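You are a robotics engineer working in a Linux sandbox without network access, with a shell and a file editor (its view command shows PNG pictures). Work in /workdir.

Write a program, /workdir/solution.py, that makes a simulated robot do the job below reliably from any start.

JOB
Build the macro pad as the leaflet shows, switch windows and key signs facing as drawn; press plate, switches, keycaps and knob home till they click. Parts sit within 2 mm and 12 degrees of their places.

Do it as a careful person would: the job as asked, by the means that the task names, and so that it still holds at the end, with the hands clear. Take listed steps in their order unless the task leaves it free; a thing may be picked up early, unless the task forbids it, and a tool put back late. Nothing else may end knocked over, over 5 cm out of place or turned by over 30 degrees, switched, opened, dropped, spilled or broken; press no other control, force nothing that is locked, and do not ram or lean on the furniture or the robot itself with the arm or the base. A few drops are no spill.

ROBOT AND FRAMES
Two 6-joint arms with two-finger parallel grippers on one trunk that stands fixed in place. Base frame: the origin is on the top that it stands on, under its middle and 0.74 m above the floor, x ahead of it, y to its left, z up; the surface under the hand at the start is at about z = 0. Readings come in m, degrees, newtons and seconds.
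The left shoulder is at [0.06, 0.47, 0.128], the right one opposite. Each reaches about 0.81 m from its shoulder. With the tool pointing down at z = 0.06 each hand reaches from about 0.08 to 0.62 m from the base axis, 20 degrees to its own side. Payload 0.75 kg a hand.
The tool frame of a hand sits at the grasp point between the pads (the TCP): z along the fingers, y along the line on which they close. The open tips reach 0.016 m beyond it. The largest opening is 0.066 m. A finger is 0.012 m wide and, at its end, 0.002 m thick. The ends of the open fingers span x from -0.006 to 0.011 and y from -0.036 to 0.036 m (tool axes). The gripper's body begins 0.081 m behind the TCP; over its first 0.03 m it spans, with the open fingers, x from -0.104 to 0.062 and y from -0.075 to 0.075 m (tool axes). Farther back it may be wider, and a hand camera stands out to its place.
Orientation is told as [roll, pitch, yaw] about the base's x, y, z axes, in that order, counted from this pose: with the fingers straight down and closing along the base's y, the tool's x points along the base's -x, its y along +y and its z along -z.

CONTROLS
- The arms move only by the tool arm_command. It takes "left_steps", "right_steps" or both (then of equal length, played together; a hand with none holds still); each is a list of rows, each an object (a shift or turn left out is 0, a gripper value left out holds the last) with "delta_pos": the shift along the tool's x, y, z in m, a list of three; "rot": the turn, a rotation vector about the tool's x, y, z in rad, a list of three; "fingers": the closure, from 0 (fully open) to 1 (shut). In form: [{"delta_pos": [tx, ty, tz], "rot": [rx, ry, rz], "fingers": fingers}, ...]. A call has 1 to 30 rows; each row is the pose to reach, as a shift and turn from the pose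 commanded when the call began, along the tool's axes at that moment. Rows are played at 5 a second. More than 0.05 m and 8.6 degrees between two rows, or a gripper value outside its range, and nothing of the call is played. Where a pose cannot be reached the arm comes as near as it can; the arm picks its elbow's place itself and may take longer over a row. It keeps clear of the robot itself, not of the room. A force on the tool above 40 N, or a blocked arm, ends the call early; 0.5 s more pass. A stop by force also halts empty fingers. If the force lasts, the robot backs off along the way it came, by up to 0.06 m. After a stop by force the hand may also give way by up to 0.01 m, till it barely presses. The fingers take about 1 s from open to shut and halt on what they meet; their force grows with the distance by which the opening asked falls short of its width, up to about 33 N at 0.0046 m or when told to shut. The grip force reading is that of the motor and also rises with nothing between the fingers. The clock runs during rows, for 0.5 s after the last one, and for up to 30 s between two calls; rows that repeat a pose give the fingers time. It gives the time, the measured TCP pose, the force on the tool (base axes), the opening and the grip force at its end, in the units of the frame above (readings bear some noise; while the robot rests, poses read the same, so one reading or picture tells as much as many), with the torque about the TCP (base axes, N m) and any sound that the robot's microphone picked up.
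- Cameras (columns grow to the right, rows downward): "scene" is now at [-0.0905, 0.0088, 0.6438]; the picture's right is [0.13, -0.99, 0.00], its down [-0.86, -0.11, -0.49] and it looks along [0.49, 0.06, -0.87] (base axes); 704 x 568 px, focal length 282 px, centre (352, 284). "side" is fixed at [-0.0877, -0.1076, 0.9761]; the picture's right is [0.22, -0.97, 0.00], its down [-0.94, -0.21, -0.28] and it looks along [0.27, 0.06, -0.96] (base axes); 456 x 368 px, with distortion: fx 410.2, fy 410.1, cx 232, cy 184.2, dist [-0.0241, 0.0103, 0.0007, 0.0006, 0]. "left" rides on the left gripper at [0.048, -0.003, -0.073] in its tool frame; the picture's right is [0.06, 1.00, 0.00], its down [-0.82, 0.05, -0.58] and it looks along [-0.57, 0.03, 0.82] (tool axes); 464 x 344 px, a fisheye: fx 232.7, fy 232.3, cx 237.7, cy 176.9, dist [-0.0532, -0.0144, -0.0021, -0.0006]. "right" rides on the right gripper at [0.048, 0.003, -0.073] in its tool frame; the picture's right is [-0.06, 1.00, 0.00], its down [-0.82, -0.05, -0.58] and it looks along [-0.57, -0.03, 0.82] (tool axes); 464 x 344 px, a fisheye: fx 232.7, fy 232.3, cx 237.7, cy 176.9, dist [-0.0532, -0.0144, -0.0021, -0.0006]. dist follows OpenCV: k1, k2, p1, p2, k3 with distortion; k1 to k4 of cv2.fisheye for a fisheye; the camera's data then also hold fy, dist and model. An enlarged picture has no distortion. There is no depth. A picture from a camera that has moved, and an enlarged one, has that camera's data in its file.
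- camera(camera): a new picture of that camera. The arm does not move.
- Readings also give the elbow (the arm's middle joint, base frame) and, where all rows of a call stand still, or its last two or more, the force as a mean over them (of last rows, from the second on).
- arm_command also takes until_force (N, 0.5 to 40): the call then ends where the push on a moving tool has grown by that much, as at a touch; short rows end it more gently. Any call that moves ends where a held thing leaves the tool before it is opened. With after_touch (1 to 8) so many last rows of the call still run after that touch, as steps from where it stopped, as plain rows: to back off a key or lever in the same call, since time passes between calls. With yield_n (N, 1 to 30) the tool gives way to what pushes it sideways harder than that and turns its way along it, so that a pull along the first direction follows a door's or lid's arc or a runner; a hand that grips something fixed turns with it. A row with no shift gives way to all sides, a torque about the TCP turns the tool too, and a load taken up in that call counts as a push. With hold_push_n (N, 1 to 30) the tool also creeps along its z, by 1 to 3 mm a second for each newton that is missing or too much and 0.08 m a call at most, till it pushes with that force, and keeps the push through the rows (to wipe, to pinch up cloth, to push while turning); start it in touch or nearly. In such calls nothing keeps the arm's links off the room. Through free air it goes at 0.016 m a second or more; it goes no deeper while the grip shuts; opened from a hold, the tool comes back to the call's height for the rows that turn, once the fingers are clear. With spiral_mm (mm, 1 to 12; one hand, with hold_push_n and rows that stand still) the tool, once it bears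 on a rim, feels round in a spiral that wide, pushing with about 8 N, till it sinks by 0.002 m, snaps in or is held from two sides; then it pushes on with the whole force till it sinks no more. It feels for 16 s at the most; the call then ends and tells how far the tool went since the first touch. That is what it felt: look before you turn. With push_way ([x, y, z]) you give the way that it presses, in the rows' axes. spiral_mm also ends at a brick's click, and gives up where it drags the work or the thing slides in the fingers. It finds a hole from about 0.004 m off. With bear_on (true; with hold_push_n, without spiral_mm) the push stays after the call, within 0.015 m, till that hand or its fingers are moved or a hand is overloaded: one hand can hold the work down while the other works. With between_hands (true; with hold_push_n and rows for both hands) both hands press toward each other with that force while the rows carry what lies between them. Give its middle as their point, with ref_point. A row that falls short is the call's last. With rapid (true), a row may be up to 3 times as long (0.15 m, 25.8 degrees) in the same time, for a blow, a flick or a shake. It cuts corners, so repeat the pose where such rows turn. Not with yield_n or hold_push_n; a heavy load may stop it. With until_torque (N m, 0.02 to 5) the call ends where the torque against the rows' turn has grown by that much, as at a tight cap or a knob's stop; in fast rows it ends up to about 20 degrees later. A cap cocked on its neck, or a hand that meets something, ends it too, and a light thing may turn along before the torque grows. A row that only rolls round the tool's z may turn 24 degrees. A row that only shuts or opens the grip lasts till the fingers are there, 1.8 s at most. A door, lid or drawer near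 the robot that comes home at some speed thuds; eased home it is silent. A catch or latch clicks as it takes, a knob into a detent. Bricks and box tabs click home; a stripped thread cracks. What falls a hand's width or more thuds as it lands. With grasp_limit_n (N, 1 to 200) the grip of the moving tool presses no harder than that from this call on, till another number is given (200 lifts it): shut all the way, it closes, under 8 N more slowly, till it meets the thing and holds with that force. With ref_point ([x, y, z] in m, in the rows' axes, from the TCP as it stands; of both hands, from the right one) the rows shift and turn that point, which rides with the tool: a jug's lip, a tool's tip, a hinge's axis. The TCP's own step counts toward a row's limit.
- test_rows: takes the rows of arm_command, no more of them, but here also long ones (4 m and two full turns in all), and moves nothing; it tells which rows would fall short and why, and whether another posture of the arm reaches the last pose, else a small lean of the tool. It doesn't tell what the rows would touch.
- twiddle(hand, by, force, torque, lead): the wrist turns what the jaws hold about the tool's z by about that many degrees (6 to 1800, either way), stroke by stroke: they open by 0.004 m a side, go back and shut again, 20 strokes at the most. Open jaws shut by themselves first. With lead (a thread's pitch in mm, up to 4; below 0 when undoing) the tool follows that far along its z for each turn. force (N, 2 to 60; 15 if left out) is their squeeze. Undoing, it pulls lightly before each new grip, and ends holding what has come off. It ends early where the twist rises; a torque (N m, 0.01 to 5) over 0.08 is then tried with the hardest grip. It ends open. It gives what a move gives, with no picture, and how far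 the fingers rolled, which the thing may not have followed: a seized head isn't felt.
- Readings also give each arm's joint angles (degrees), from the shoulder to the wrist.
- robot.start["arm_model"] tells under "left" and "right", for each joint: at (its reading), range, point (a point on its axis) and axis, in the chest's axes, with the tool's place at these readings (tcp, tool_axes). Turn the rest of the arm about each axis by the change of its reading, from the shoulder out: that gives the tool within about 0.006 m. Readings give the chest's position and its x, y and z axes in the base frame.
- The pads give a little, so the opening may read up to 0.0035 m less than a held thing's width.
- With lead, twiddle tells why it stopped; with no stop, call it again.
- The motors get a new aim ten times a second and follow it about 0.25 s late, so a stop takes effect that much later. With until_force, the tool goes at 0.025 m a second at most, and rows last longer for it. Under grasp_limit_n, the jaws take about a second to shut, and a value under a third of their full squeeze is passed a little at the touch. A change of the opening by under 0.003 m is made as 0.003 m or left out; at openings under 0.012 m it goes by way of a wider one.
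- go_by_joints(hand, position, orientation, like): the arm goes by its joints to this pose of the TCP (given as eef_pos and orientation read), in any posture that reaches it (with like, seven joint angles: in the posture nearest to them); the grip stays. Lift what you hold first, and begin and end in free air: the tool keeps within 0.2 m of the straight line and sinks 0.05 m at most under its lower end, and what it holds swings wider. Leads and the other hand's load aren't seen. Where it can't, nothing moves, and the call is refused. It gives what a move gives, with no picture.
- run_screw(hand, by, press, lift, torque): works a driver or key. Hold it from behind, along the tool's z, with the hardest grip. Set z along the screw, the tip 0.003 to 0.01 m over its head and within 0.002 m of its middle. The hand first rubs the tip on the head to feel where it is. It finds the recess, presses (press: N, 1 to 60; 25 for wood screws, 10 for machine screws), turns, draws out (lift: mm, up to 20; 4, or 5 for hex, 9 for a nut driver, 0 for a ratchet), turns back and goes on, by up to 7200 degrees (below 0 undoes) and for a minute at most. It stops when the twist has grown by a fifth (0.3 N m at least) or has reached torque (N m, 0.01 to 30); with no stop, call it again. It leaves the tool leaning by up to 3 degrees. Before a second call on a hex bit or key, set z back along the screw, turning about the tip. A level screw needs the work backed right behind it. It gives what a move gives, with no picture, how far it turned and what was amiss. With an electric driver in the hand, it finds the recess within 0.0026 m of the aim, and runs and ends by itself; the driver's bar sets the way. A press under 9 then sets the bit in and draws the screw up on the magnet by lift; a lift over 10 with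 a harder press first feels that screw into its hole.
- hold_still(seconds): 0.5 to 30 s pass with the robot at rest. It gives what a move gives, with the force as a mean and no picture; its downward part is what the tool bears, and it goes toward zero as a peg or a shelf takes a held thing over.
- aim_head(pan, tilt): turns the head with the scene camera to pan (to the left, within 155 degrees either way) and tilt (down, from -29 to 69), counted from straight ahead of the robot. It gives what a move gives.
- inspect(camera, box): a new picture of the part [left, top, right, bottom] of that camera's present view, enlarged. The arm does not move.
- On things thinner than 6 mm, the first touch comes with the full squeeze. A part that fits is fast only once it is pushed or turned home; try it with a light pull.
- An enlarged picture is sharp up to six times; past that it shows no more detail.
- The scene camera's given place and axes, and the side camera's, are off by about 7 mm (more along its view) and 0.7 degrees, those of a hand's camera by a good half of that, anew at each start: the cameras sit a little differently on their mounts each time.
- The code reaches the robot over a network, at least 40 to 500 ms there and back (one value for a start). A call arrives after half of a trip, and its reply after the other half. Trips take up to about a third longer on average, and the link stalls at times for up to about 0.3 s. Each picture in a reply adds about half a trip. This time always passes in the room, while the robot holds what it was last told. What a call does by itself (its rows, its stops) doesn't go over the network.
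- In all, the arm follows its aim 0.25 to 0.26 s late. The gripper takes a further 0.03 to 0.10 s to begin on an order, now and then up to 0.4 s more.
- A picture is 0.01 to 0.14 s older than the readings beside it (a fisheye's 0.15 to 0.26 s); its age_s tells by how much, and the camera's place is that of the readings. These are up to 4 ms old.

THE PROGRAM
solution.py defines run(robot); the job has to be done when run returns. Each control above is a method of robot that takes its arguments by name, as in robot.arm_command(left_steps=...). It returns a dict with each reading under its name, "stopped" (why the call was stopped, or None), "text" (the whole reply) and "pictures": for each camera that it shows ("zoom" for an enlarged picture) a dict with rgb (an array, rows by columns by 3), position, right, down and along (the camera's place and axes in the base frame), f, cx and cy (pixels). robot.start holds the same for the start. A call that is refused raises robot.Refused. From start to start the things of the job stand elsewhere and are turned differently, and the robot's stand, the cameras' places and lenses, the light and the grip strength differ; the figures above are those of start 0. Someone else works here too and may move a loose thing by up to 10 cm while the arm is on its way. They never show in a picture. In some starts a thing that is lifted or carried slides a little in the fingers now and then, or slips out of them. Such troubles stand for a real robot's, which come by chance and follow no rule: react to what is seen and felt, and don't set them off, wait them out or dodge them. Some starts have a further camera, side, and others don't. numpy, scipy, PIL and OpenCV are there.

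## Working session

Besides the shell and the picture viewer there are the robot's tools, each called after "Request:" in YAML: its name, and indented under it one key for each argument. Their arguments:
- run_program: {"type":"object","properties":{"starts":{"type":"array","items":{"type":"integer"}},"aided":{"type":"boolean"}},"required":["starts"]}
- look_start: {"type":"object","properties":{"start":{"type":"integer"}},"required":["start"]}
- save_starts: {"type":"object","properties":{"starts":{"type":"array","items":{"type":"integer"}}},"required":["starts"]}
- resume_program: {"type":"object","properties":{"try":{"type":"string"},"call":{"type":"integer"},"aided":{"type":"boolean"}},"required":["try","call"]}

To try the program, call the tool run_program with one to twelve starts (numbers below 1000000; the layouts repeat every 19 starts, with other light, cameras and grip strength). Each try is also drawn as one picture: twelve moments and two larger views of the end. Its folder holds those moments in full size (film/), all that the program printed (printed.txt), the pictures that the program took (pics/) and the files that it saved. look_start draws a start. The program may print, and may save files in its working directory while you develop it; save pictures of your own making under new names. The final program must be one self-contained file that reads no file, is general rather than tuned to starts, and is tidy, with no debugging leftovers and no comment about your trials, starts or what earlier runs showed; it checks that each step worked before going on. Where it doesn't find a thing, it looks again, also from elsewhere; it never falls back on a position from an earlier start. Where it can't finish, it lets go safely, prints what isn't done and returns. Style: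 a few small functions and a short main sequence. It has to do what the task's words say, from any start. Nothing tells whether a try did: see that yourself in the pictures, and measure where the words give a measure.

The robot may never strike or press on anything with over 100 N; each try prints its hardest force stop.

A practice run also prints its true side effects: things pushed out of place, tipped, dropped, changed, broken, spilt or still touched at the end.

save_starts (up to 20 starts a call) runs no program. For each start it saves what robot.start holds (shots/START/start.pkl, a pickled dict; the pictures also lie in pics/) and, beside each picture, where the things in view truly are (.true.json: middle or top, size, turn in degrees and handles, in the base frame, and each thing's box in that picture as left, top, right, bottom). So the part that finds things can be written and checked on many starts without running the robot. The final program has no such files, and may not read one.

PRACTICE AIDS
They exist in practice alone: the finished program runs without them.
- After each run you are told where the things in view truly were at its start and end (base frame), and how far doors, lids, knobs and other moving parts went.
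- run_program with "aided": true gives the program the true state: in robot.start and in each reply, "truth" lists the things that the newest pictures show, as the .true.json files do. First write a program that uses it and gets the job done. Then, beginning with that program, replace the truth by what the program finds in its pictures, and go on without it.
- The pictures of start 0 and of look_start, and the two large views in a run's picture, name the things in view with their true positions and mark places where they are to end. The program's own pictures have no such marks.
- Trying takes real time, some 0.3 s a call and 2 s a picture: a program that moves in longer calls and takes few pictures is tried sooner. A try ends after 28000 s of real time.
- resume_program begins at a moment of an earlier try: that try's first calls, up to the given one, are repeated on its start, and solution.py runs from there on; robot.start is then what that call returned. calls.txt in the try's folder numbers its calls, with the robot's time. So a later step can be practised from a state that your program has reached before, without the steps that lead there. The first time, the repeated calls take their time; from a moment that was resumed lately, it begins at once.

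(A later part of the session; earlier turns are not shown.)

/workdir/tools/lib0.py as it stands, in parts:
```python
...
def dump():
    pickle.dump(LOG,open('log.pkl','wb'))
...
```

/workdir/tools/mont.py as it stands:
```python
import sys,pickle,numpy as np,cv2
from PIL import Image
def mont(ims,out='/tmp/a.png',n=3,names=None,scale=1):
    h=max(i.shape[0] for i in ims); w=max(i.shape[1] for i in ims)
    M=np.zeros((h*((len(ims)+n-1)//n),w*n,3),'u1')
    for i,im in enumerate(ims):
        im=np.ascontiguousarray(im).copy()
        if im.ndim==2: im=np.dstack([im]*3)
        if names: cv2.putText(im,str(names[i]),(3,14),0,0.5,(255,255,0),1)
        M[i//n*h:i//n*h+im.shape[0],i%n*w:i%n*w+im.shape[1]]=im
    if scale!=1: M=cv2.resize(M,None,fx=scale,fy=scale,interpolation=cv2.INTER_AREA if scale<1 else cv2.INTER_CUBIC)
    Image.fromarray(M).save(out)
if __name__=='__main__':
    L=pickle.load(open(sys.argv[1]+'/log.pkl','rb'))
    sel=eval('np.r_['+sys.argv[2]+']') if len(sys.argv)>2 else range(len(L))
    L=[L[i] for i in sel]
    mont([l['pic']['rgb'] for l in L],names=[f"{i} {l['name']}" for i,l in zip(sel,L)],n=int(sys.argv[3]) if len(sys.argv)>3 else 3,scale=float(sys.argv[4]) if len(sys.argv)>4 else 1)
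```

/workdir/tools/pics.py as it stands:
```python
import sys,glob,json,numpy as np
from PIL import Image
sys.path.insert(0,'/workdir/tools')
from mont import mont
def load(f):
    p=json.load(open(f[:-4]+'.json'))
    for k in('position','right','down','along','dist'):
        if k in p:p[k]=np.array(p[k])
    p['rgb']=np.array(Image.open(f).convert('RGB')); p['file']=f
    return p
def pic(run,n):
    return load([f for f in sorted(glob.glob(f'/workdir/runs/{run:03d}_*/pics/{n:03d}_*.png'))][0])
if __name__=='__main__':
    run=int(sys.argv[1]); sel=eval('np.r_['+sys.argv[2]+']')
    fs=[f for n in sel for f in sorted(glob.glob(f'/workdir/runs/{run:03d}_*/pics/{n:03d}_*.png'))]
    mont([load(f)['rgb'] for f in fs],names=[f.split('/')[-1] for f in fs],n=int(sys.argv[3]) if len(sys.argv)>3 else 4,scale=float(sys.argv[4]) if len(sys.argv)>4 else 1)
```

View /tmp/a.png

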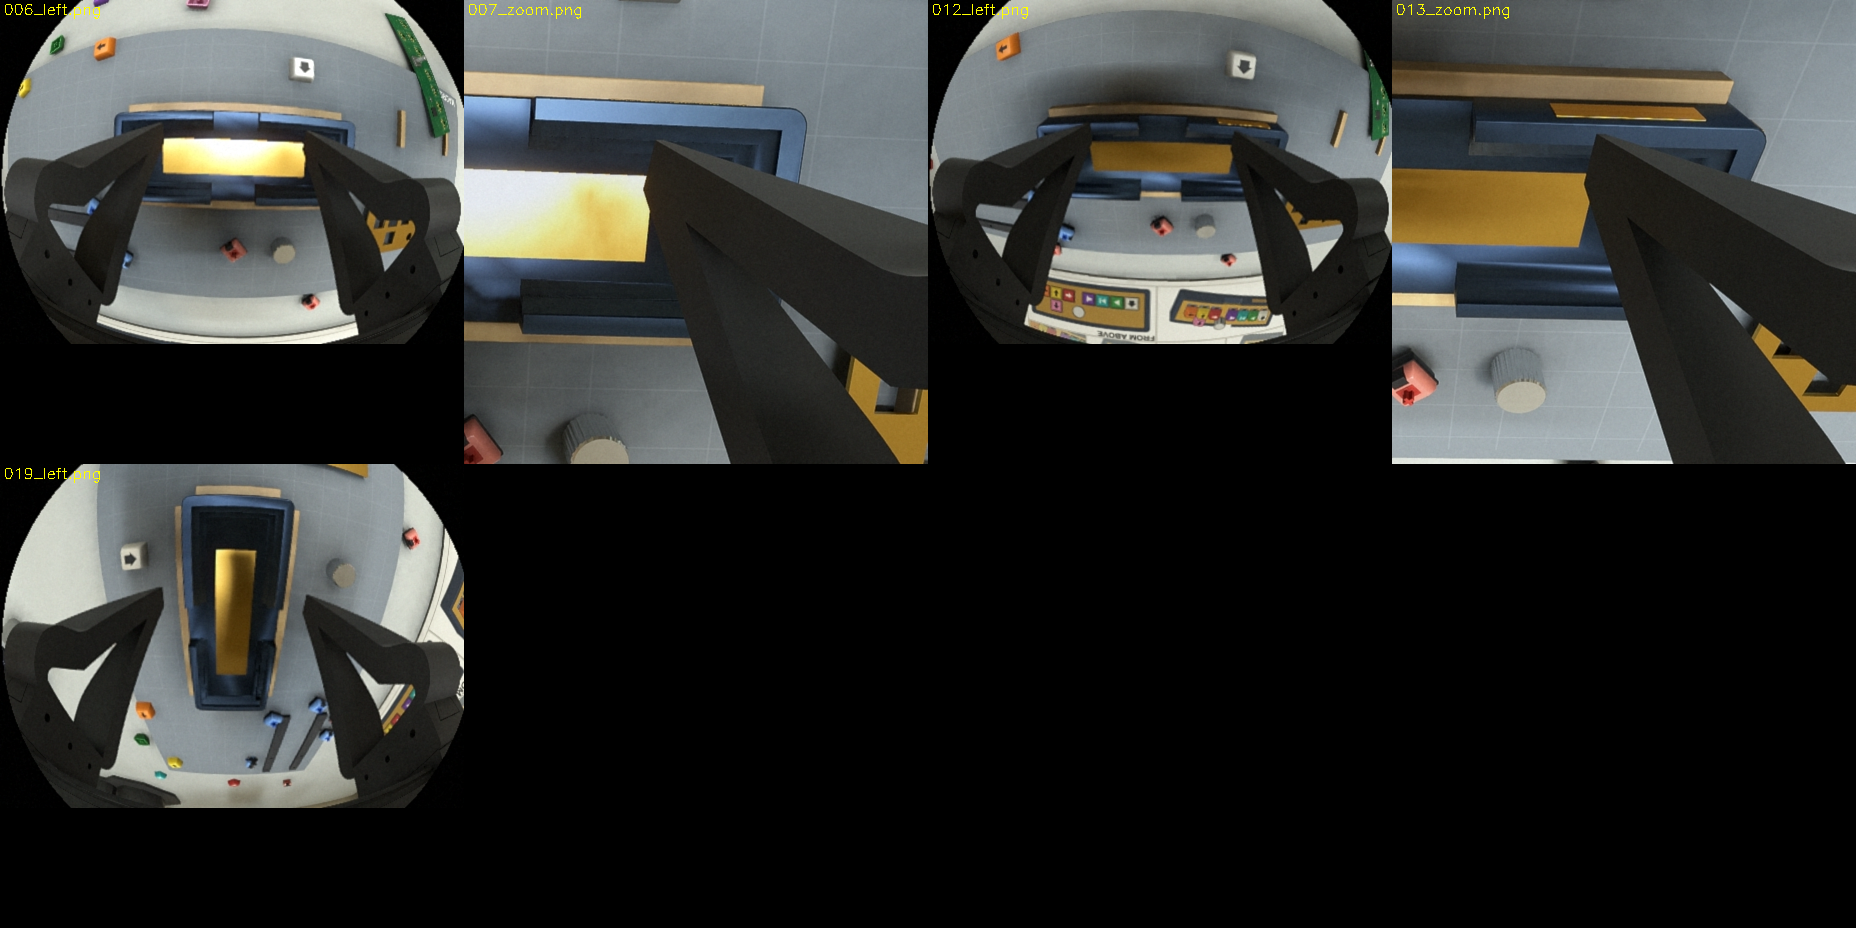

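```bash
cd /workdir; python3 tools/pics.py 7 27,34,41,42,55,65,67,71
```

```text
(no output)
```

View /tmp/a.png

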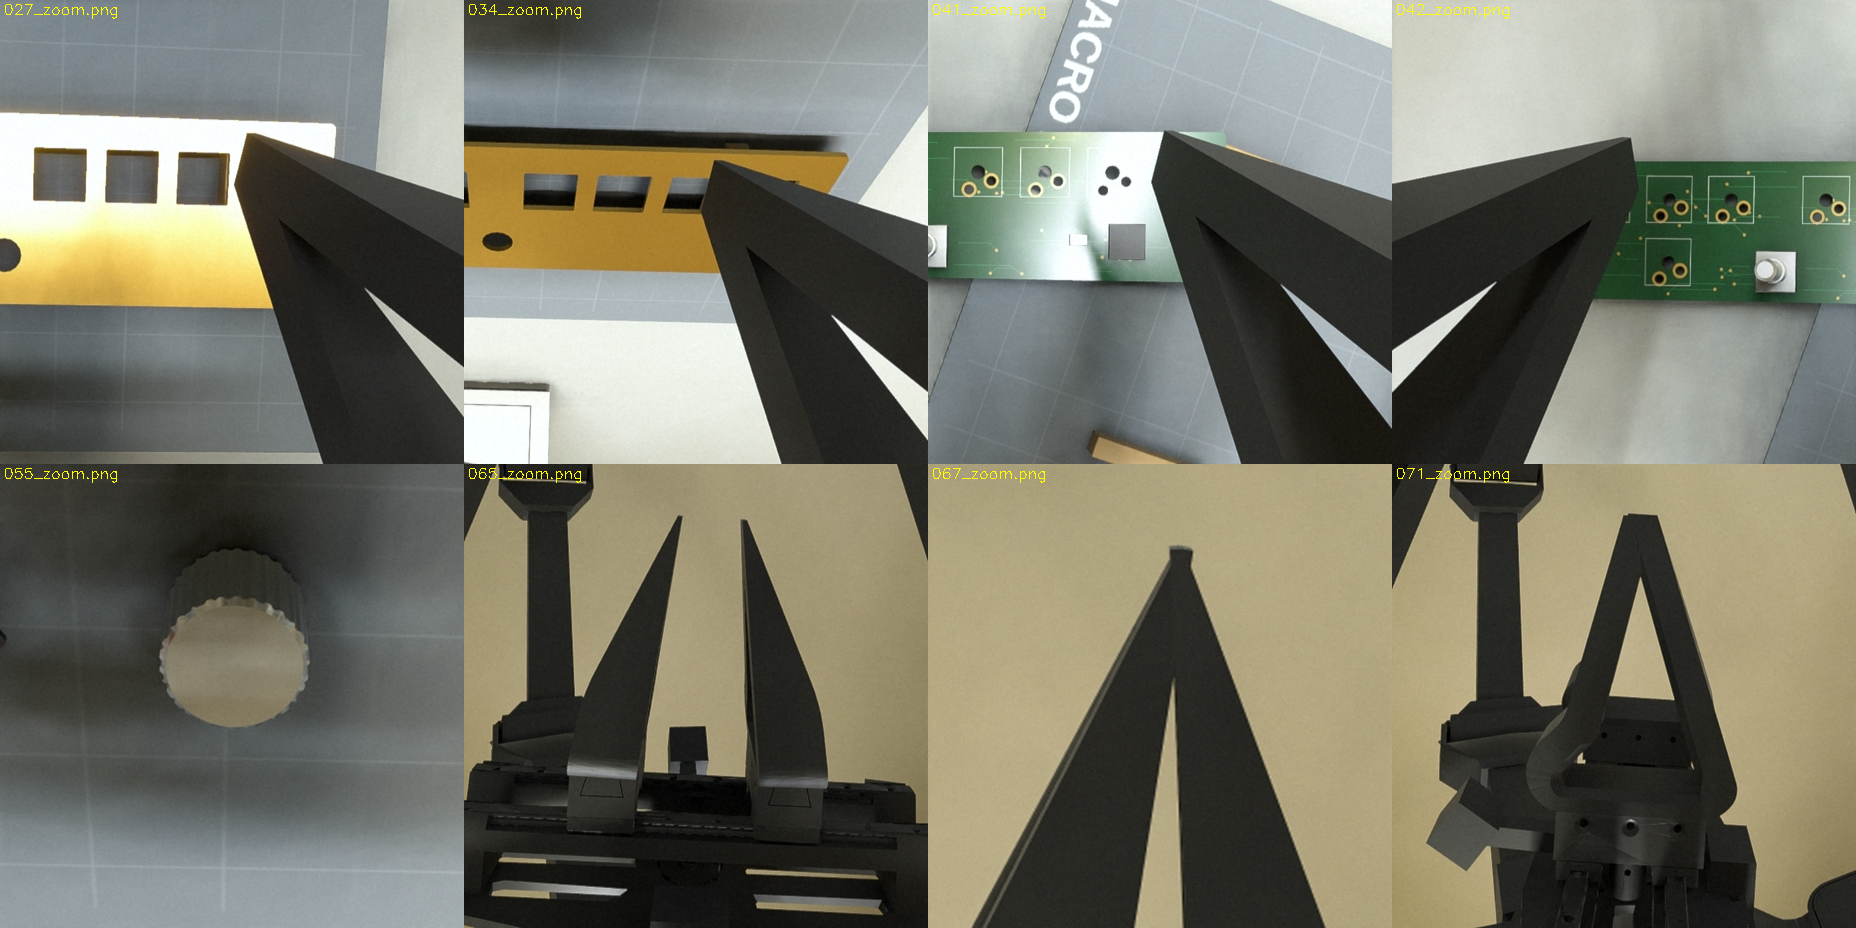

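```bash
cd /workdir; cat > /tmp/t.py <<'E'
import sys; sys.path.insert(0,'tools')
from pics import *
import cv2
def rect(p,quad,size,name,m=6,s=9):
    w,h=size
    dst=np.array([[-w/2,h/2],[w/2,h/2],[w/2,-h/2],[-w/2,-h/2]])
    to=lambda q:np.c_[(q[:,0]+w/2+m)*s,(h/2+m-q[:,1])*s].astype('f4')
    H=cv2.getPerspectiveTransform(np.float32(quad),to(dst))
    im=cv2.warpPerspective(p['rgb'],H,(int((w+2*m)*s),int((h+2*m)*s)),flags=cv2.INTER_CUBIC)
    for x in range(-80,81,10):
        u=int((x+w/2+m)*s); cv2.line(im,(u,0),(u,14),(255,255,0),1); cv2.putText(im,str(x),(u+2,26),0,.45,(255,255,0),1)
    for y in range(-30,31,10):
        v=int((h/2+m-y)*s); cv2.line(im,(0,v),(14,v),(255,255,0),1); cv2.putText(im,str(y),(16,v),0,.45,(255,255,0),1)
    return im
def quadfit(mask):
    c=max(cv2.findContours(mask.astype('u1'),cv2.RETR_EXTERNAL,cv2.CHAIN_APPROX_NONE)[0],key=len)[:,0].astype(float)
    q=cv2.approxPolyDP(cv2.convexHull(c.astype('f4')),12,True)[:,0]
    L=[]
    for a,b in zip(q,np.roll(q,-1,0)):
        d=(b-a)/np.linalg.norm(b-a); t=(c-a)@d; e=np.abs((c-a)@[-d[1],d[0]])
        k=(t>10)&(t<np.linalg.norm(b-a)-10)&(e<6)
        vx,vy,x,y=cv2.fitLine(c[k].astype('f4'),cv2.DIST_HUBER,0,.01,.01).ravel(); L.append(np.cross([x,y,1],[x+vx,y+vy,1]))
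    P=np.array([np.cross(L[i-1],L[i]) for i in range(4)]); return P[:,:2]/P[:,2:]
p=pic(3,10); f=p['rgb'].astype(float)
m=(f[...,0]-f[...,2]>55)
q=quadfit(m); print(q)
q=q[np.argsort(np.arctan2(*(q-q.mean(0)).T[::-1]))]
a=rect(p,q,(156,50),'plate')
f=a.astype(float); m=(f[...,0]-f[...,2]<70).astype('u1')
n,l,st,c=cv2.connectedComponentsWithStats(m)
for s in st[2:]:
    if s[4]>500: print('hole x',s[0]/9-84,(s[0]+s[2])/9-84,'c',(s[0]+s[2]/2)/9-84,' y',31-s[1]/9,31-(s[1]+s[3])/9)
p=pic(3,11)
b=rect(p,[[313.5,110],[409,482],[290,526.5],[198,147]],(148,42),'pcb')
M=np.zeros((a.shape[0]+b.shape[0],a.shape[1],3),'u1'); M[:a.shape[0]]=a; M[a.shape[0]:,36:36+b.shape[1]]=b
Image.fromarray(M).save('/tmp/a.png')
E
python3 /tmp/t.py
```

```text
[[561.73635477 123.39683066]
 [551.16226271 236.28287566]
 [115.30350595 252.84854335]
 [140.3310729  139.59977623]]
hole x 5.111111111111114 14.444444444444443 c 9.777777777777771  y 17.0 7.444444444444443
hole x 36.0 50.44444444444446 c 43.22222222222223  y 16.88888888888889 2.444444444444443
hole x -69.33333333333333 -54.66666666666667 c -62.0  y -2.1111111111111143 -16.888888888888886
hole x -50.111111111111114 -35.44444444444444 c -42.77777777777778  y -2.2222222222222214 -16.77777777777778
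hole x -30.888888888888886 -16.33333333333333 c -23.611111111111114  y -2.2222222222222214 -16.77777777777778
hole x -11.666666666666671 2.7777777777777715 c -4.444444444444443  y -2.2222222222222214 -16.77777777777778
hole x 17.0 31.444444444444443 c 24.22222222222223  y -2.2222222222222214 -16.555555555555557
hole x 36.0 50.44444444444446 c 43.22222222222223  y -2.2222222222222214 -16.555555555555557
hole x 55.111111111111114 69.44444444444446 c 62.27777777777777  y -2.2222222222222214 -16.555555555555557
```

View /tmp/a.png

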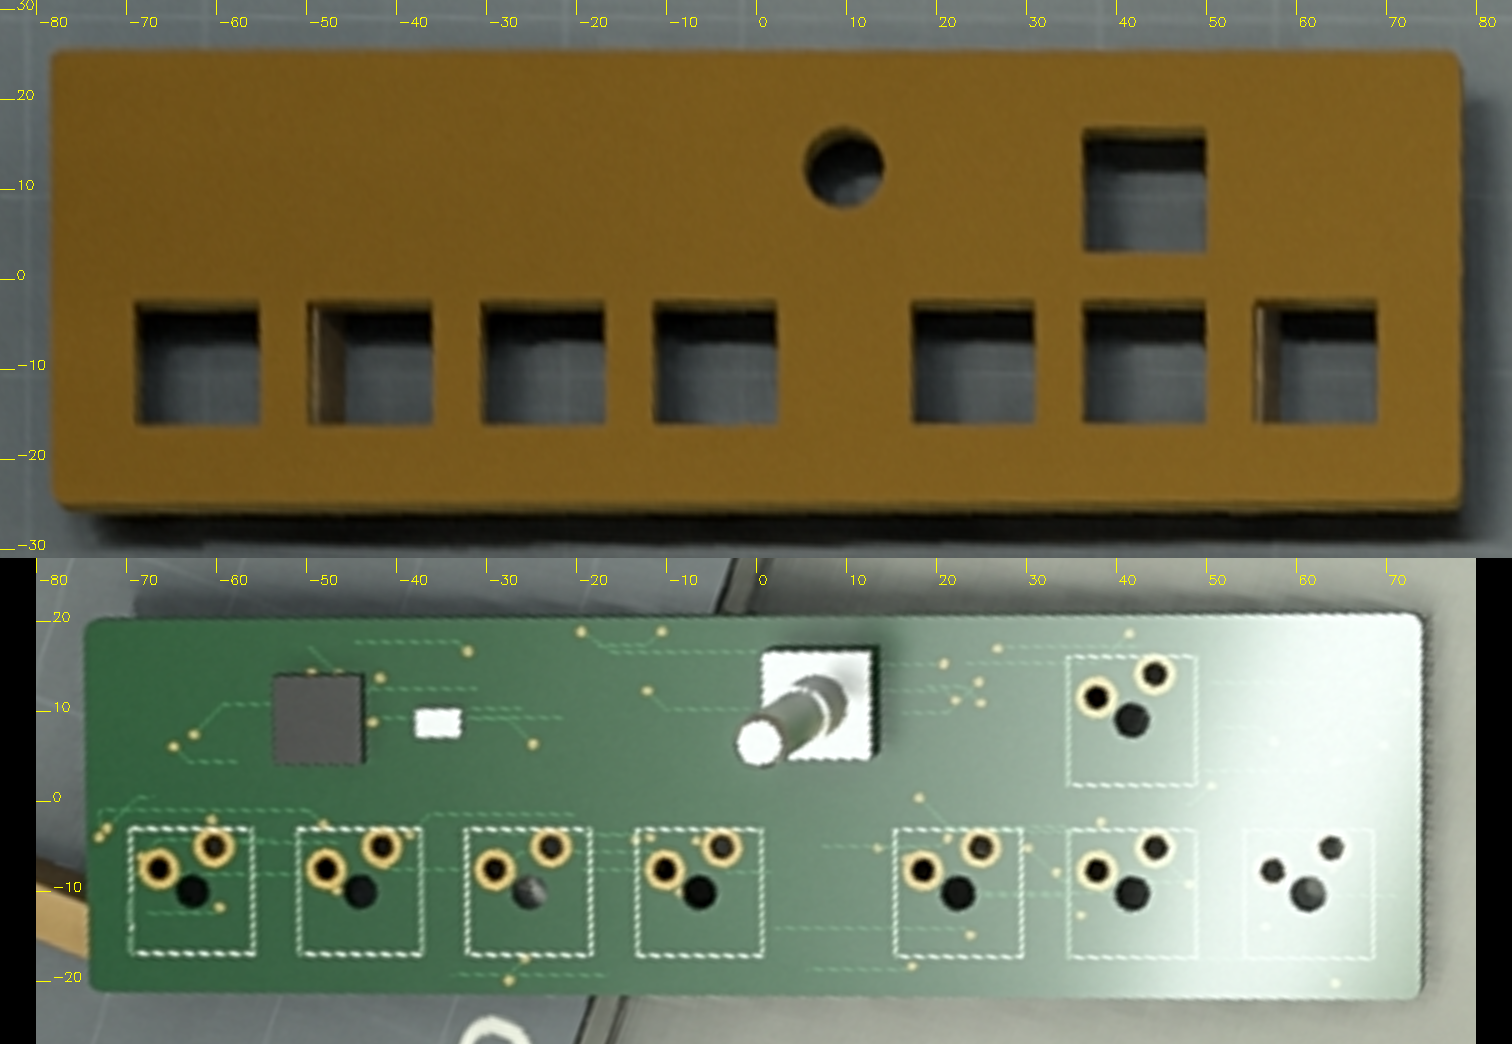

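```bash
mkdir -p /workdir/src; cd /workdir; cat > src/a_geom.py <<'E'
import cv2
import numpy as np
from scipy.spatial import ConvexHull
from scipy.spatial.transform import Rotation

# ---------------------------------------------------------------- frames (mm, degrees)

X, Y, Z = np.eye(3)


def frame(axes=np.eye(3), origin=(0, 0, 0)):
    T = np.eye(4)
    T[:3, :3], T[:3, 3] = axes, origin
    return T


def shift(*xyz):
    return frame(origin=np.ravel(xyz))


def turn(vector):
    return frame(Rotation.from_rotvec(np.array(vector, float), degrees=True).as_matrix())


def inv(T):
    return frame(T[:3, :3].T, -T[:3, :3].T @ T[:3, 3])


def carry(T, points):
    return np.asarray(points) @ T[:3, :3].T + T[:3, 3]


def unit(v):
    return v / (np.linalg.norm(v, axis=-1, keepdims=True) + 1e-12)


def twist(T):
    """A frame as six numbers: shift and rotation vector."""
    return np.r_[T[:3, 3], Rotation.from_matrix(T[:3, :3]).as_rotvec(degrees=True)]


def from_twist(v):
    return shift(v[:3]) @ turn(v[3:])


def angle(a, b):
    return np.degrees(np.arccos(np.clip(unit(a) @ unit(b), -1, 1)))

E
cat > tools/vis.py <<'E'
import sys; sys.path.insert(0,'/workdir/tools')
exec(open('/workdir/src/a_geom.py').read())
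from pics import pic, load, mont
TINTS = {
 'none':(0,0,0),'dark':(-.5,-.5,-.5),'light':(.4,.4,.4),
 'red':(1,-.5,-.5),'blue':(-.9,0,.9),'brass':(.7,.2,-.9),'green':(-.7,1,-.3),'yellow':(.6,.5,-1.1),
 'red stem':(.6,-.9,-.9),'blue stem':(-1.1,-.5,.5),
}
NAMES=list(TINTS); TINT=np.array(list(TINTS.values()),float)
def ring(w,d,z,r=0,at=(0,0)):
    c=[(sx*(w/2-r*a),sy*(d/2-r*b)) for sx in(-1,1) for sy in(-1,1) for a,b in (((0,1),(.293,.293),(1,0)) if r else ((0,0),))]
    return [(x+at[0],y+at[1],z) for x,y in c]
def box(w,d,z0,z1,at=(0,0),r=0): return ring(w,d,z0,r,at)+ring(w,d,z1,r,at)
def disc(d,z,at=(0,0),n=12): return [(at[0]+d/2*np.cos(a),at[1]+d/2*np.sin(a),z) for a in np.arange(n)*2*np.pi/n]
class Model:
    def __init__(self,solids,step=0.5):
        planes,self.first,pts,dirs=[],[],[],[]
        for name,corners in solids:
            hull=ConvexHull(corners); self.first.append(sum(map(len,planes)))
            planes.append(np.unique(hull.equations.round(5),axis=0))
            for i,(tri,nb) in enumerate(zip(hull.simplices,hull.neighbors)):
                for k,j in enumerate(nb):
                    if j>i and hull.equations[i,:3]@hull.equations[j,:3]<0.9995:
                        a,b=hull.points[np.delete(tri,k)]; n=max(1,int(np.linalg.norm(b-a)/step))
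                        pts.append(a+np.outer((np.arange(n)+.5)/n,b-a)); dirs.append(np.tile(unit(b-a),(n,1)))
        self.planes=np.vstack(planes).astype('f4'); self.points=np.vstack(pts); self.dirs=np.vstack(dirs)
        self.label=np.array([NAMES.index(n) for n,_ in solids]); self.corners=np.vstack([c for _,c in solids])
    def cast(self,T,rays):
        back=inv(T); n=self.planes[:,:3]
        slope=n@(rays@T[:3,:3]).T.astype('f4'); slope[slope==0]=1e-9
        t=(-(n@back[:3,3]+self.planes[:,3])).astype('f4')[:,None]/slope
        enter=np.maximum.reduceat(np.where(slope<0,t,0),self.first); leave=np.minimum.reduceat(np.where(slope>0,t,1e9),self.first)
        depth=np.where(enter<leave,enter,np.inf); k=depth.argmin(0); d=depth.min(0)
        return d,np.where(d<np.inf,self.label[k],0)
def cast(things,rays):
    d,l=zip(*(m.cast(T,rays) for m,T in things)); k=np.argmin(d,0); i=np.arange(len(rays))
    return np.array(d)[k,i],np.array(l)[k,i]
class View:
    def __init__(s,p):
        s.rgb=p['rgb']; s.T=frame(np.c_[p['right'],p['down'],p['along']],1000*np.array(p['position']))
        s.T[:3,:3]=Rotation.from_matrix(s.T[:3,:3]).as_matrix()
        s.f=p['f']; s.c=np.array([p['cx'],p['cy']])-.5
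        s.soft=cv2.GaussianBlur(np.sqrt(s.rgb.astype('f4')/255),(0,0),1.0)
    def px(s,P): return s.f*P[...,:2]/P[...,2:]+s.c
    def rays(s,uv): return np.concatenate([(uv-s.c)/s.f,np.ones_like(uv[...,:1])],-1)
def outline(view,model,T,others=(),gap=0.8):
    """T: model in camera frame"""
    P=carry(T,model.points); D=model.dirs@T[:3,:3].T
    uv=view.px(P); t=unit(view.px(P+.01*D)-uv); n=np.c_[-t[:,1],t[:,0]]
    h,w=view.rgb.shape[:2]
    k=np.nonzero((P[:,2]>5)&(uv>4).all(1)&(uv<[w-5,h-5]).all(1))[0]
    things=[(model,T),*others]
    d,_=cast(things,view.rays(uv[k])); k=k[d>P[k,2]-0.15]
    (da,a),(db,b)=(cast(things,view.rays(uv[k]+s*gap*n[k])) for s in(-1,1))
    tol=6*gap*P[k,2]/view.f
    ok=(a!=b)&(np.minimum(da,db)<P[k,2]+tol)&(np.minimum(da,db)>P[k,2]-tol)
    k=k[ok]
    return model.points[k],n[k],TINT[b[ok]]-TINT[a[ok]]
def search(view,uv,n,contrast,reach):
    s=np.arange(-reach-1,reach+2,dtype='f4')
    g=(uv[:,None]+s[None,:,None]*n[:,None]).astype('f4')
    prof=cv2.remap(view.soft,g[...,0],g[...,1],cv2.INTER_LINEAR,borderMode=cv2.BORDER_REPLICATE)
    d=(prof[:,2:]-prof[:,:-2])/2
    r=np.maximum(np.einsum('nsc,nc->ns',d,unit(contrast)),0)+0.15*np.linalg.norm(d,axis=2)
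    peak=(r[:,1:-1]>=r[:,:-2])&(r[:,1:-1]>=r[:,2:])
    sc=np.where(peak,r[:,1:-1],0)*np.exp(-.5*(s[2:-2]/(.7*reach))**2)
    k=sc.argmax(1)+1; i=np.arange(len(k)); a,b,c=r[i,k-1],r[i,k],r[i,k+1]
    off=s[1:-1][k]+np.clip(.5*(a-c)/np.minimum(a-2*b+c,-1e-9),-.5,.5)
    return off,np.clip(sc.max(1)/0.02,0,1)
def fit(view,model,T,sigma=(20,20,20,20,20,20),others=(),reaches=(2,1.2,.8,.5,.4)):
    T0=T.copy(); v=np.zeros(6)
    for reach in reaches:
        scale=view.f/T[2,3]; R=max(3,int(reach*scale))
        Q,n,c=outline(view,model,T,others)
        uv=view.px(carry(T,Q)); off,w=search(view,uv,n,c,R); goal=(uv*n).sum(1)+off
        res=lambda v:(view.px(carry(T0@from_twist(v),Q))*n).sum(1)-goal
        for k in (.5,.35,.25,.2):
            r=res(v); J=np.array([(res(v+e*.01)-r)/.01 for e in np.eye(6)]).T
            W=w/(1+(r/max(k*R,.6))**2)**2/4
            P=1/np.array(sigma,float)**2
            v=v-np.linalg.solve(J.T@(J*W[:,None])+np.diag(P),J.T@(W*r)+P*v)
        T=T0@from_twist(v)
    r=res(v)
    return T,np.mean(w*np.exp(-.5*(r/1.0)**2)),r,w
def draw(view,model,T,others=(),s=2,crop=True):
    Q,n,c=outline(view,model,T,others); uv=view.px(carry(T,Q))
    im=cv2.resize((255*(view.rgb/255.)**.7).astype('u1'),None,fx=s,fy=s,interpolation=cv2.INTER_CUBIC)
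    for u in uv: cv2.circle(im,tuple(np.round((u+.5)*s-.5).astype(int)),1,(0,255,0),-1)
    if crop:
        c=((uv.max(0)+uv.min(0))/2*s).astype(int); r=230
        im=cv2.copyMakeBorder(im,r,r,r,r,0)[c[1]:c[1]+2*r,c[0]:c[0]+2*r]
    return im
E
cat > /tmp/t.py <<'E'
exec(open('tools/vis.py').read())
import pickle
L=pickle.load(open('runs/006_start1/log.pkl','rb'))
par=dict(fl=.8,lw=13.8,lz=2.5,bw=11.6,lb=5,uw=14.8,tw=11,tz=6,ur=1.3,ww=6,wy0=3.8,wy1=7.4,wz=6.1,sz=10,sw=4,pz=8,pd=3.9,mz=2,mw=14.4)
def switch(col,p):
    g=lambda k:p[k]
    return Model([('dark',box(15.6,15.6,0,g('fl'),r=.5)),
      ('dark',box(g('lw'),g('lw'),-g('lz'),0,r=.5)+ring(g('bw'),g('bw'),-g('lb'),.5)),
      ('dark',disc(g('pd'),-5)+disc(g('pd'),1.2-g('pz'))+disc(2.2,-g('pz'))),
      ('brass',box(1.5,.4,-8,-5,(-3.81,2.54))),('brass',box(1.5,.4,-8,-5,(2.54,5.08))),
      (col,ring(g('uw'),g('uw'),g('fl'),g('ur'))+ring(g('mw'),g('mw'),g('mz'),g('ur'))+ring(g('tw'),g('tw'),g('tz'),g('ur'))),
      ('dark',box(g('ww'),g('wy1')-g('wy0'),1,g('wz'),(0,-(g('wy1')+g('wy0'))/2))),
      (col+' stem',box(g('sw'),1.2,6,g('sz'))),(col+' stem',box(1.2,g('sw'),6,g('sz')))])
def blob(v,col):
    f=v.rgb.astype(float); br=cv2.GaussianBlur(f.mean(2),(0,0),2)
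    m=((f[...,0]>1.35*f[...,1]) if col=='red' else (f[...,2]>1.5*f[...,0]))&(br>30)
    n,l,st,c=cv2.connectedComponentsWithStats(m.astype('u1')); k=1+np.argmax(st[1:,4]*np.exp(-(np.linalg.norm(c[1:]-[232,170],axis=1)/150)**2))
    return m,(br<0.45*np.median(br)),c[k]
out=[];Ts={}
for i in range(14):
    v=View(L[i]['pic']); col='blue' if 6<=i<=10 else 'red'; M=switch(col,par)
    if i<6: c,yaw,tilt,ax=[405,-308,8],7,105,X*1.
    elif i<11: c,yaw,tilt,ax=[321,-172,17],-10,123,X*1.
    else: c,yaw,tilt,ax=[410,-68,19],-98,0,X
    best=None
    m,dk,cen=blob(v,col)
    gy,gx=np.mgrid[0:464:6,0:464:6]; rays=v.rays(np.c_[gx.ravel(),gy.ravel()].astype(float))
    for Rw in [turn(Z*yaw)@turn(X*tilt),turn(Z*yaw)@turn(-X*tilt)]+[turn(Z*(yaw+h))@turn(Y*tilt*s) for h in(0,180) for s in(1,-1)]:
        T=inv(v.T)@shift(c)@Rw@shift(0,0,-1)
        d,l=M.cast(T,rays); l=l.reshape(gx.shape)
        cm=np.isin(l,[NAMES.index(col),NAMES.index(col+' stem')]).astype('f4'); dm=(l==1).astype('f4')
        A=m[::6,::6].astype('f4'); B=(dk&~m)[::6,::6].astype('f4')
        from scipy.signal import fftconvolve
        S=fftconvolve(A-.5,cm[::-1,::-1])*2+fftconvolve(B-.5,dm[::-1,::-1]); S=S[57:98,57:98]
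        y,x=np.unravel_index(S.argmax(),S.shape); T=shift((x-20)*6*T[2,3]/v.f,(y-20)*6*T[2,3]/v.f,0)@T
        if best is None or S.max()>best[0]: best=(S.max(),T)
    T,q,r,w=fit(v,M,best[1],sigma=(5,5,5,5,5,5),reaches=(2,1.5,1.2,1,.8,.5,.4)); Ts[i]=T
    print(i,round(q,2),(v.T@T)[:3,3].round(1),angle((v.T@T)[:3,2],Z).round(1))
    out.append(draw(v,M,T))
pickle.dump(Ts,open('/tmp/Ts.pkl','wb'))
mont(out[:12],n=4)
E
time python3 /tmp/t.py
```

```text
0 0.64 [ 399.  -314.6    6.8] 105.2
1 0.6 [ 400.9 -312.6   15.8] 104.4
2 0.68 [ 405.3 -314.2    7.2] 107.3
3 0.67 [ 399.  -308.4    6.9] 106.7
4 0.71 [ 401.5 -320.5    4.3] 106.0
5 0.63 [ 401.7 -316.3    8.9] 104.8
6 0.67 [ 317.9 -180.6   19.5] 121.8
7 0.57 [ 319.6 -178.    25. ] 122.9
8 0.2 [ 325.8 -181.3    1.5] 122.5
9 0.64 [ 318.7 -174.1   19.6] 122.4
10 0.4 [ 326.7 -175.8   19.6] 124.5
11 0.73 [406.2 -76.6  19. ] 2.9
12 0.67 [412.5 -77.3  18.4] 2.4
13 0.67 [409.8 -80.5  15.5] 2.1
real	0m5.259s
user	0m5.706s
sys	0m0.426s
```

View /tmp/a.png

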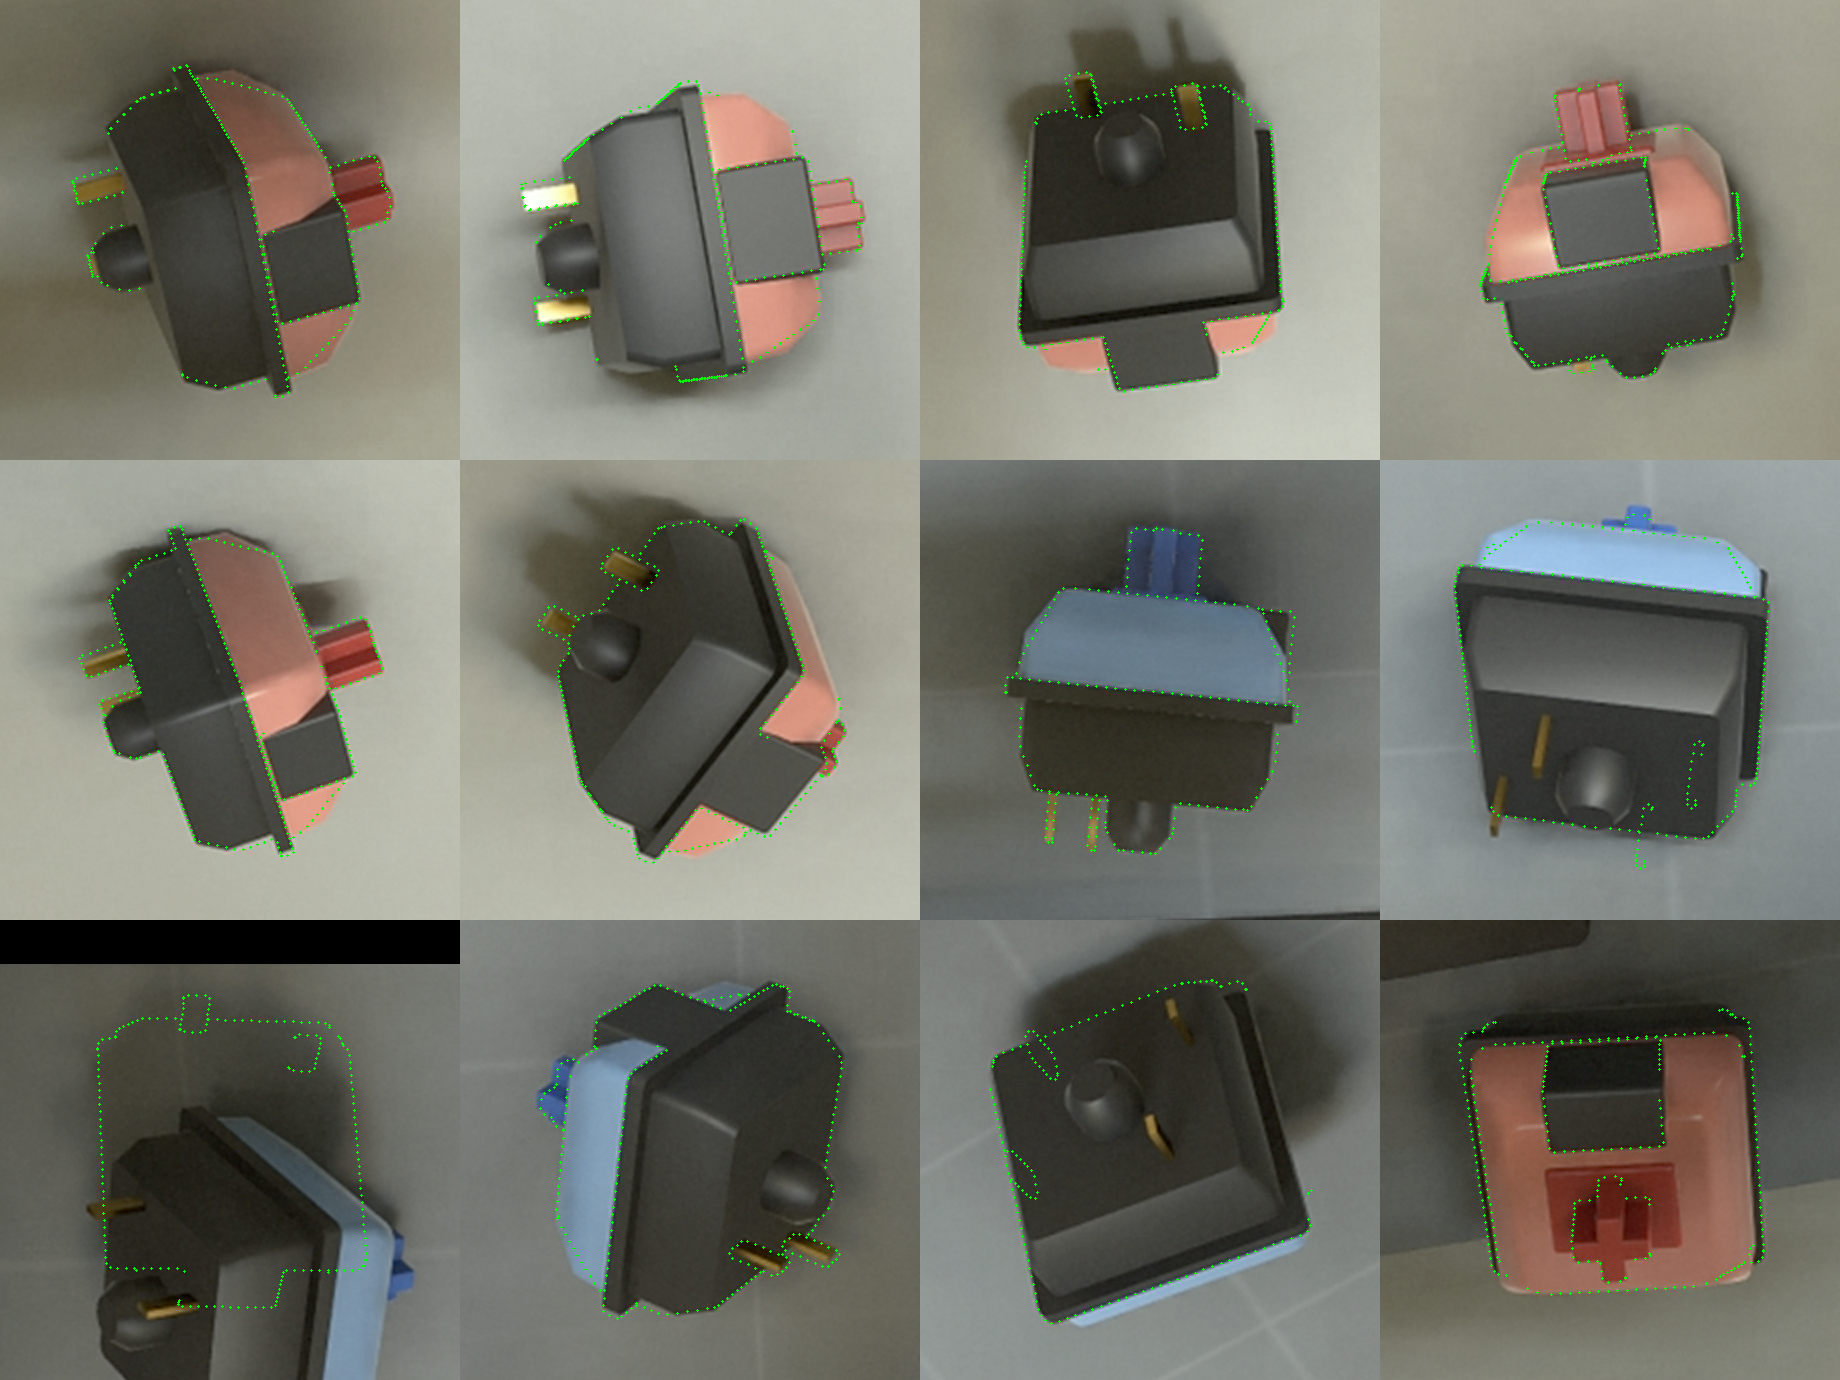

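```bash
cd /workdir; sed -i 's/tol=6\*gap\*P\[k,2\]\/view.f/tol=12*gap*P[k,2]\/view.f/' tools/vis.py
cat >> tools/vis.py <<'E'
def tune(build,par,data,free,deltas=(.3,.15,.07),others=lambda i:()):
    """data: list of [view,key,T]"""
    def score(p,keep=False):
        tot=0; Ms={}
        for i,d in enumerate(data):
            if d[1] not in Ms: Ms[d[1]]=build(d[1],p)
            T,q,r,w=fit(d[0],Ms[d[1]],d[2],reaches=(.5,),others=others(i)); tot+=q
            if keep:d[2]=T
        return tot/len(data)
    for dl in deltas:
        score(par,True); best=score(par)
        for k in free:
            for s in(1,-1):
                moved=False
                for _ in range(5):
                    p=dict(par); p[k]=round(p[k]+s*dl,2); q=score(p)
                    if q>best+1e-4: best=q; par.update(p); moved=True
                    else: break
                if moved: break
        print(dl,round(best,3),par,flush=True)
    score(par,True)
E
cat > /tmp/t.py <<'E'
exec(open('tools/vis.py').read())
import pickle
L=pickle.load(open('runs/006_start1/log.pkl','rb'))
par=dict(fl=.8,lw=13.8,lz=2.5,bw=11.6,lb=5,uw=14.8,tw=11,tz=6,ur=1.3,ww=6,wy0=3.8,wy1=7.4,wz=6.1,sz=10,sw=4,pz=8,pd=3.9,mz=3.2,mw=14.4,aw=7,ad=5.4,az=6.3,st=1.2)
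def switch(col,p):
    g=lambda k:p[k]
    return Model([('dark',box(15.6,15.6,0,g('fl'),r=.5)),
      ('dark',box(g('lw'),g('lw'),-g('lz'),0,r=.5)+ring(g('bw'),g('bw'),-g('lb'),.5)),
      ('dark',disc(g('pd'),-5)+disc(g('pd'),1.2-g('pz'))+disc(2.2,-g('pz'))),
      ('brass',box(1.5,.4,-8,-5,(-3.81,2.54))),('brass',box(1.5,.4,-8,-5,(2.54,5.08))),
      (col,ring(g('uw'),g('uw'),g('fl'),g('ur'))+ring(g('mw'),g('mw'),g('mz'),g('ur'))+ring(g('tw'),g('tw'),g('tz'),g('ur'))),
      ('dark',box(g('ww'),g('wy1')-g('wy0'),1,g('wz'),(0,-(g('wy1')+g('wy0'))/2))),
      (col+' stem',box(g('aw'),g('ad'),5,g('az'))),
      (col+' stem',box(g('sw'),g('st'),6,g('sz'))),(col+' stem',box(g('st'),g('sw'),6,g('sz')))],step=.6)
Ts=pickle.load(open('/tmp/Ts.pkl','rb'))
data=[[View(L[i]['pic']),'blue' if 6<=i<=10 else 'red',Ts[i]] for i in (0,1,2,3,4,5,6,9,11,12,13)]
tune(switch,par,data,list(par))
for d in data: print((d[0].T@d[2])[:3,3].round(1),angle((d[0].T@d[2])[:3,2],Z).round(1))
mont([draw(d[0],switch(d[1],par),d[2]) for d in data[1:3]+data[-2:]],n=4)
E
export OMP_NUM_THREADS=1; time python3 /tmp/t.py
cat > /tmp/t2.py <<'E'
exec(open('tools/vis.py').read())
import pickle
L=pickle.load(open('runs/006_start1/log.pkl','rb'))
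par=dict(mz=4,mw=17.8,tw=14,tz=11,r=1,tr=1.5,br=.6)
def cap(col,p):
    g=lambda k:p[k]
    return Model([(col,ring(18,18,0,g('br'))+ring(g('mw'),g('mw'),g('mz'),g('r'))+ring(g('tw'),g('tw'),g('tz'),g('tr')))],step=.5)
data=[]
for i in range(14,20):
    v=View(L[i]['pic']); col='green' if i<17 else 'yellow'; M=cap(col,par)
    W=shift(170,-143,11)@turn(Z*-78)@turn(X*180) if i<17 else shift(210,-190,10)@turn(Z*-159)
    f=v.rgb.astype(float); m=(f[...,1]>1.3*f[...,0]) if i<17 else (f[...,0]>1.7*f[...,2])
    n,l,st,c=cv2.connectedComponentsWithStats(m.astype('u1')); k=1+np.argmax(st[1:,4]); cen=st[k,:2]+st[k,2:4]/2
    T=inv(v.T)@W; uv=v.px(carry(T,M.corners)); d=cen-(uv.max(0)+uv.min(0))/2
    T=shift(*(d*T[2,3]/v.f),0)@T
    T,q,r,w=fit(v,M,T,sigma=(5,5,5,2,2,5),reaches=(2,1.5,1.2,1,.8,.5)); data.append([v,col,T]); print(q)
tune(cap,par,data,list(par))
for d in data: print((d[0].T@d[2])[:3,3].round(1),angle((d[0].T@d[2])[:3,2],Z).round(1))
a=np.array(Image.open('/tmp/a.png'))
ims=[draw(d[0],cap(d[1],par),d[2]) for d in (data[0],data[2],data[3],data[5])]
Image.fromarray(np.vstack([a,np.hstack(ims)])).save('/tmp/a.png')
E
sed -i '2a from PIL import Image' /tmp/t2.py; time python3 /tmp/t2.py
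```

```text
0.3 0.779 {'fl': 0.8, 'lw': 13.5, 'lz': 2.5, 'bw': 12.2, 'lb': 5, 'uw': 14.5, 'tw': 11, 'tz': 6, 'ur': 1.0, 'ww': 6.3, 'wy0': 3.5, 'wy1': 7.4, 'wz': 6.1, 'sz': 10.3, 'sw': 4, 'pz': 8, 'pd': 3.9, 'mz': 3.5, 'mw': 14.1, 'aw': 7, 'ad': 5.4, 'az': 6.3, 'st': 1.2}
0.15 0.824 {'fl': 0.95, 'lw': 13.65, 'lz': 3.1, 'bw': 12.2, 'lb': 5, 'uw': 14.65, 'tw': 11.15, 'tz': 6, 'ur': 0.7, 'ww': 6.3, 'wy0': 3.65, 'wy1': 7.4, 'wz': 6.1, 'sz': 10.3, 'sw': 4, 'pz': 8, 'pd': 3.75, 'mz': 3.5, 'mw': 14.1, 'aw': 7, 'ad': 5.4, 'az': 6.3, 'st': 1.2}
0.07 0.85 {'fl': 0.95, 'lw': 13.65, 'lz': 3.1, 'bw': 12.13, 'lb': 5.07, 'uw': 14.65, 'tw': 11.08, 'tz': 6.07, 'ur': 0.7, 'ww': 6.3, 'wy0': 3.58, 'wy1': 7.33, 'wz': 6.17, 'sz': 10.3, 'sw': 4, 'pz': 8.07, 'pd': 3.75, 'mz': 3.64, 'mw': 14.1, 'aw': 7, 'ad': 5.47, 'az': 6.37, 'st': 1.2}
[ 399.5 -314.7    5.7] 105.0
[ 400.8 -312.7   14.4] 104.1
[ 405.4 -313.5    6.1] 105.4
[ 399.  -308.6    6.7] 105.5
[ 403.9 -320.9    2.1] 106.1
[ 402.7 -315.5    5.9] 104.8
[ 319.  -180.9   17.6] 121.1
[ 318.7 -174.8   18.2] 121.4
[406.6 -76.7  18.4] 1.5
[412.4 -77.5  18.3] 2.4
[410.6 -80.7  14.8] 2.0
0.7693948271788921
0.9731894271752057
0.816169627809209
0.7722517344705395
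0.9611643146506476
0.8319897297838594
0.3 0.895 {'mz': 3.4, 'mw': 17.8, 'tw': 14.3, 'tz': 11, 'r': 1, 'tr': 1.2, 'br': 0.9}
0.15 0.901 {'mz': 2.95, 'mw': 17.8, 'tw': 14.3, 'tz': 10.85, 'r': 1.15, 'tr': 1.2, 'br': 0.9}
0.07 0.913 {'mz': 2.88, 'mw': 17.66, 'tw': 14.3, 'tz': 10.78, 'r': 0.94, 'tr': 1.2, 'br': 0.9}
[ 175.5 -153.2   11.5] 177.7
[ 176.4 -152.1   18.1] 177.9
[ 170.9 -148.9    8.7] 177.4
[ 214.7 -197.9    8.9] 3.6
[ 217.2 -198.7   15.3] 1.0
[ 210.6 -191.4    9.8] 4.1
real	0m12.914s
user	0m12.286s
sys	0m0.118s

real	0m2.646s
user	0m2.461s
sys	0m0.079s
```

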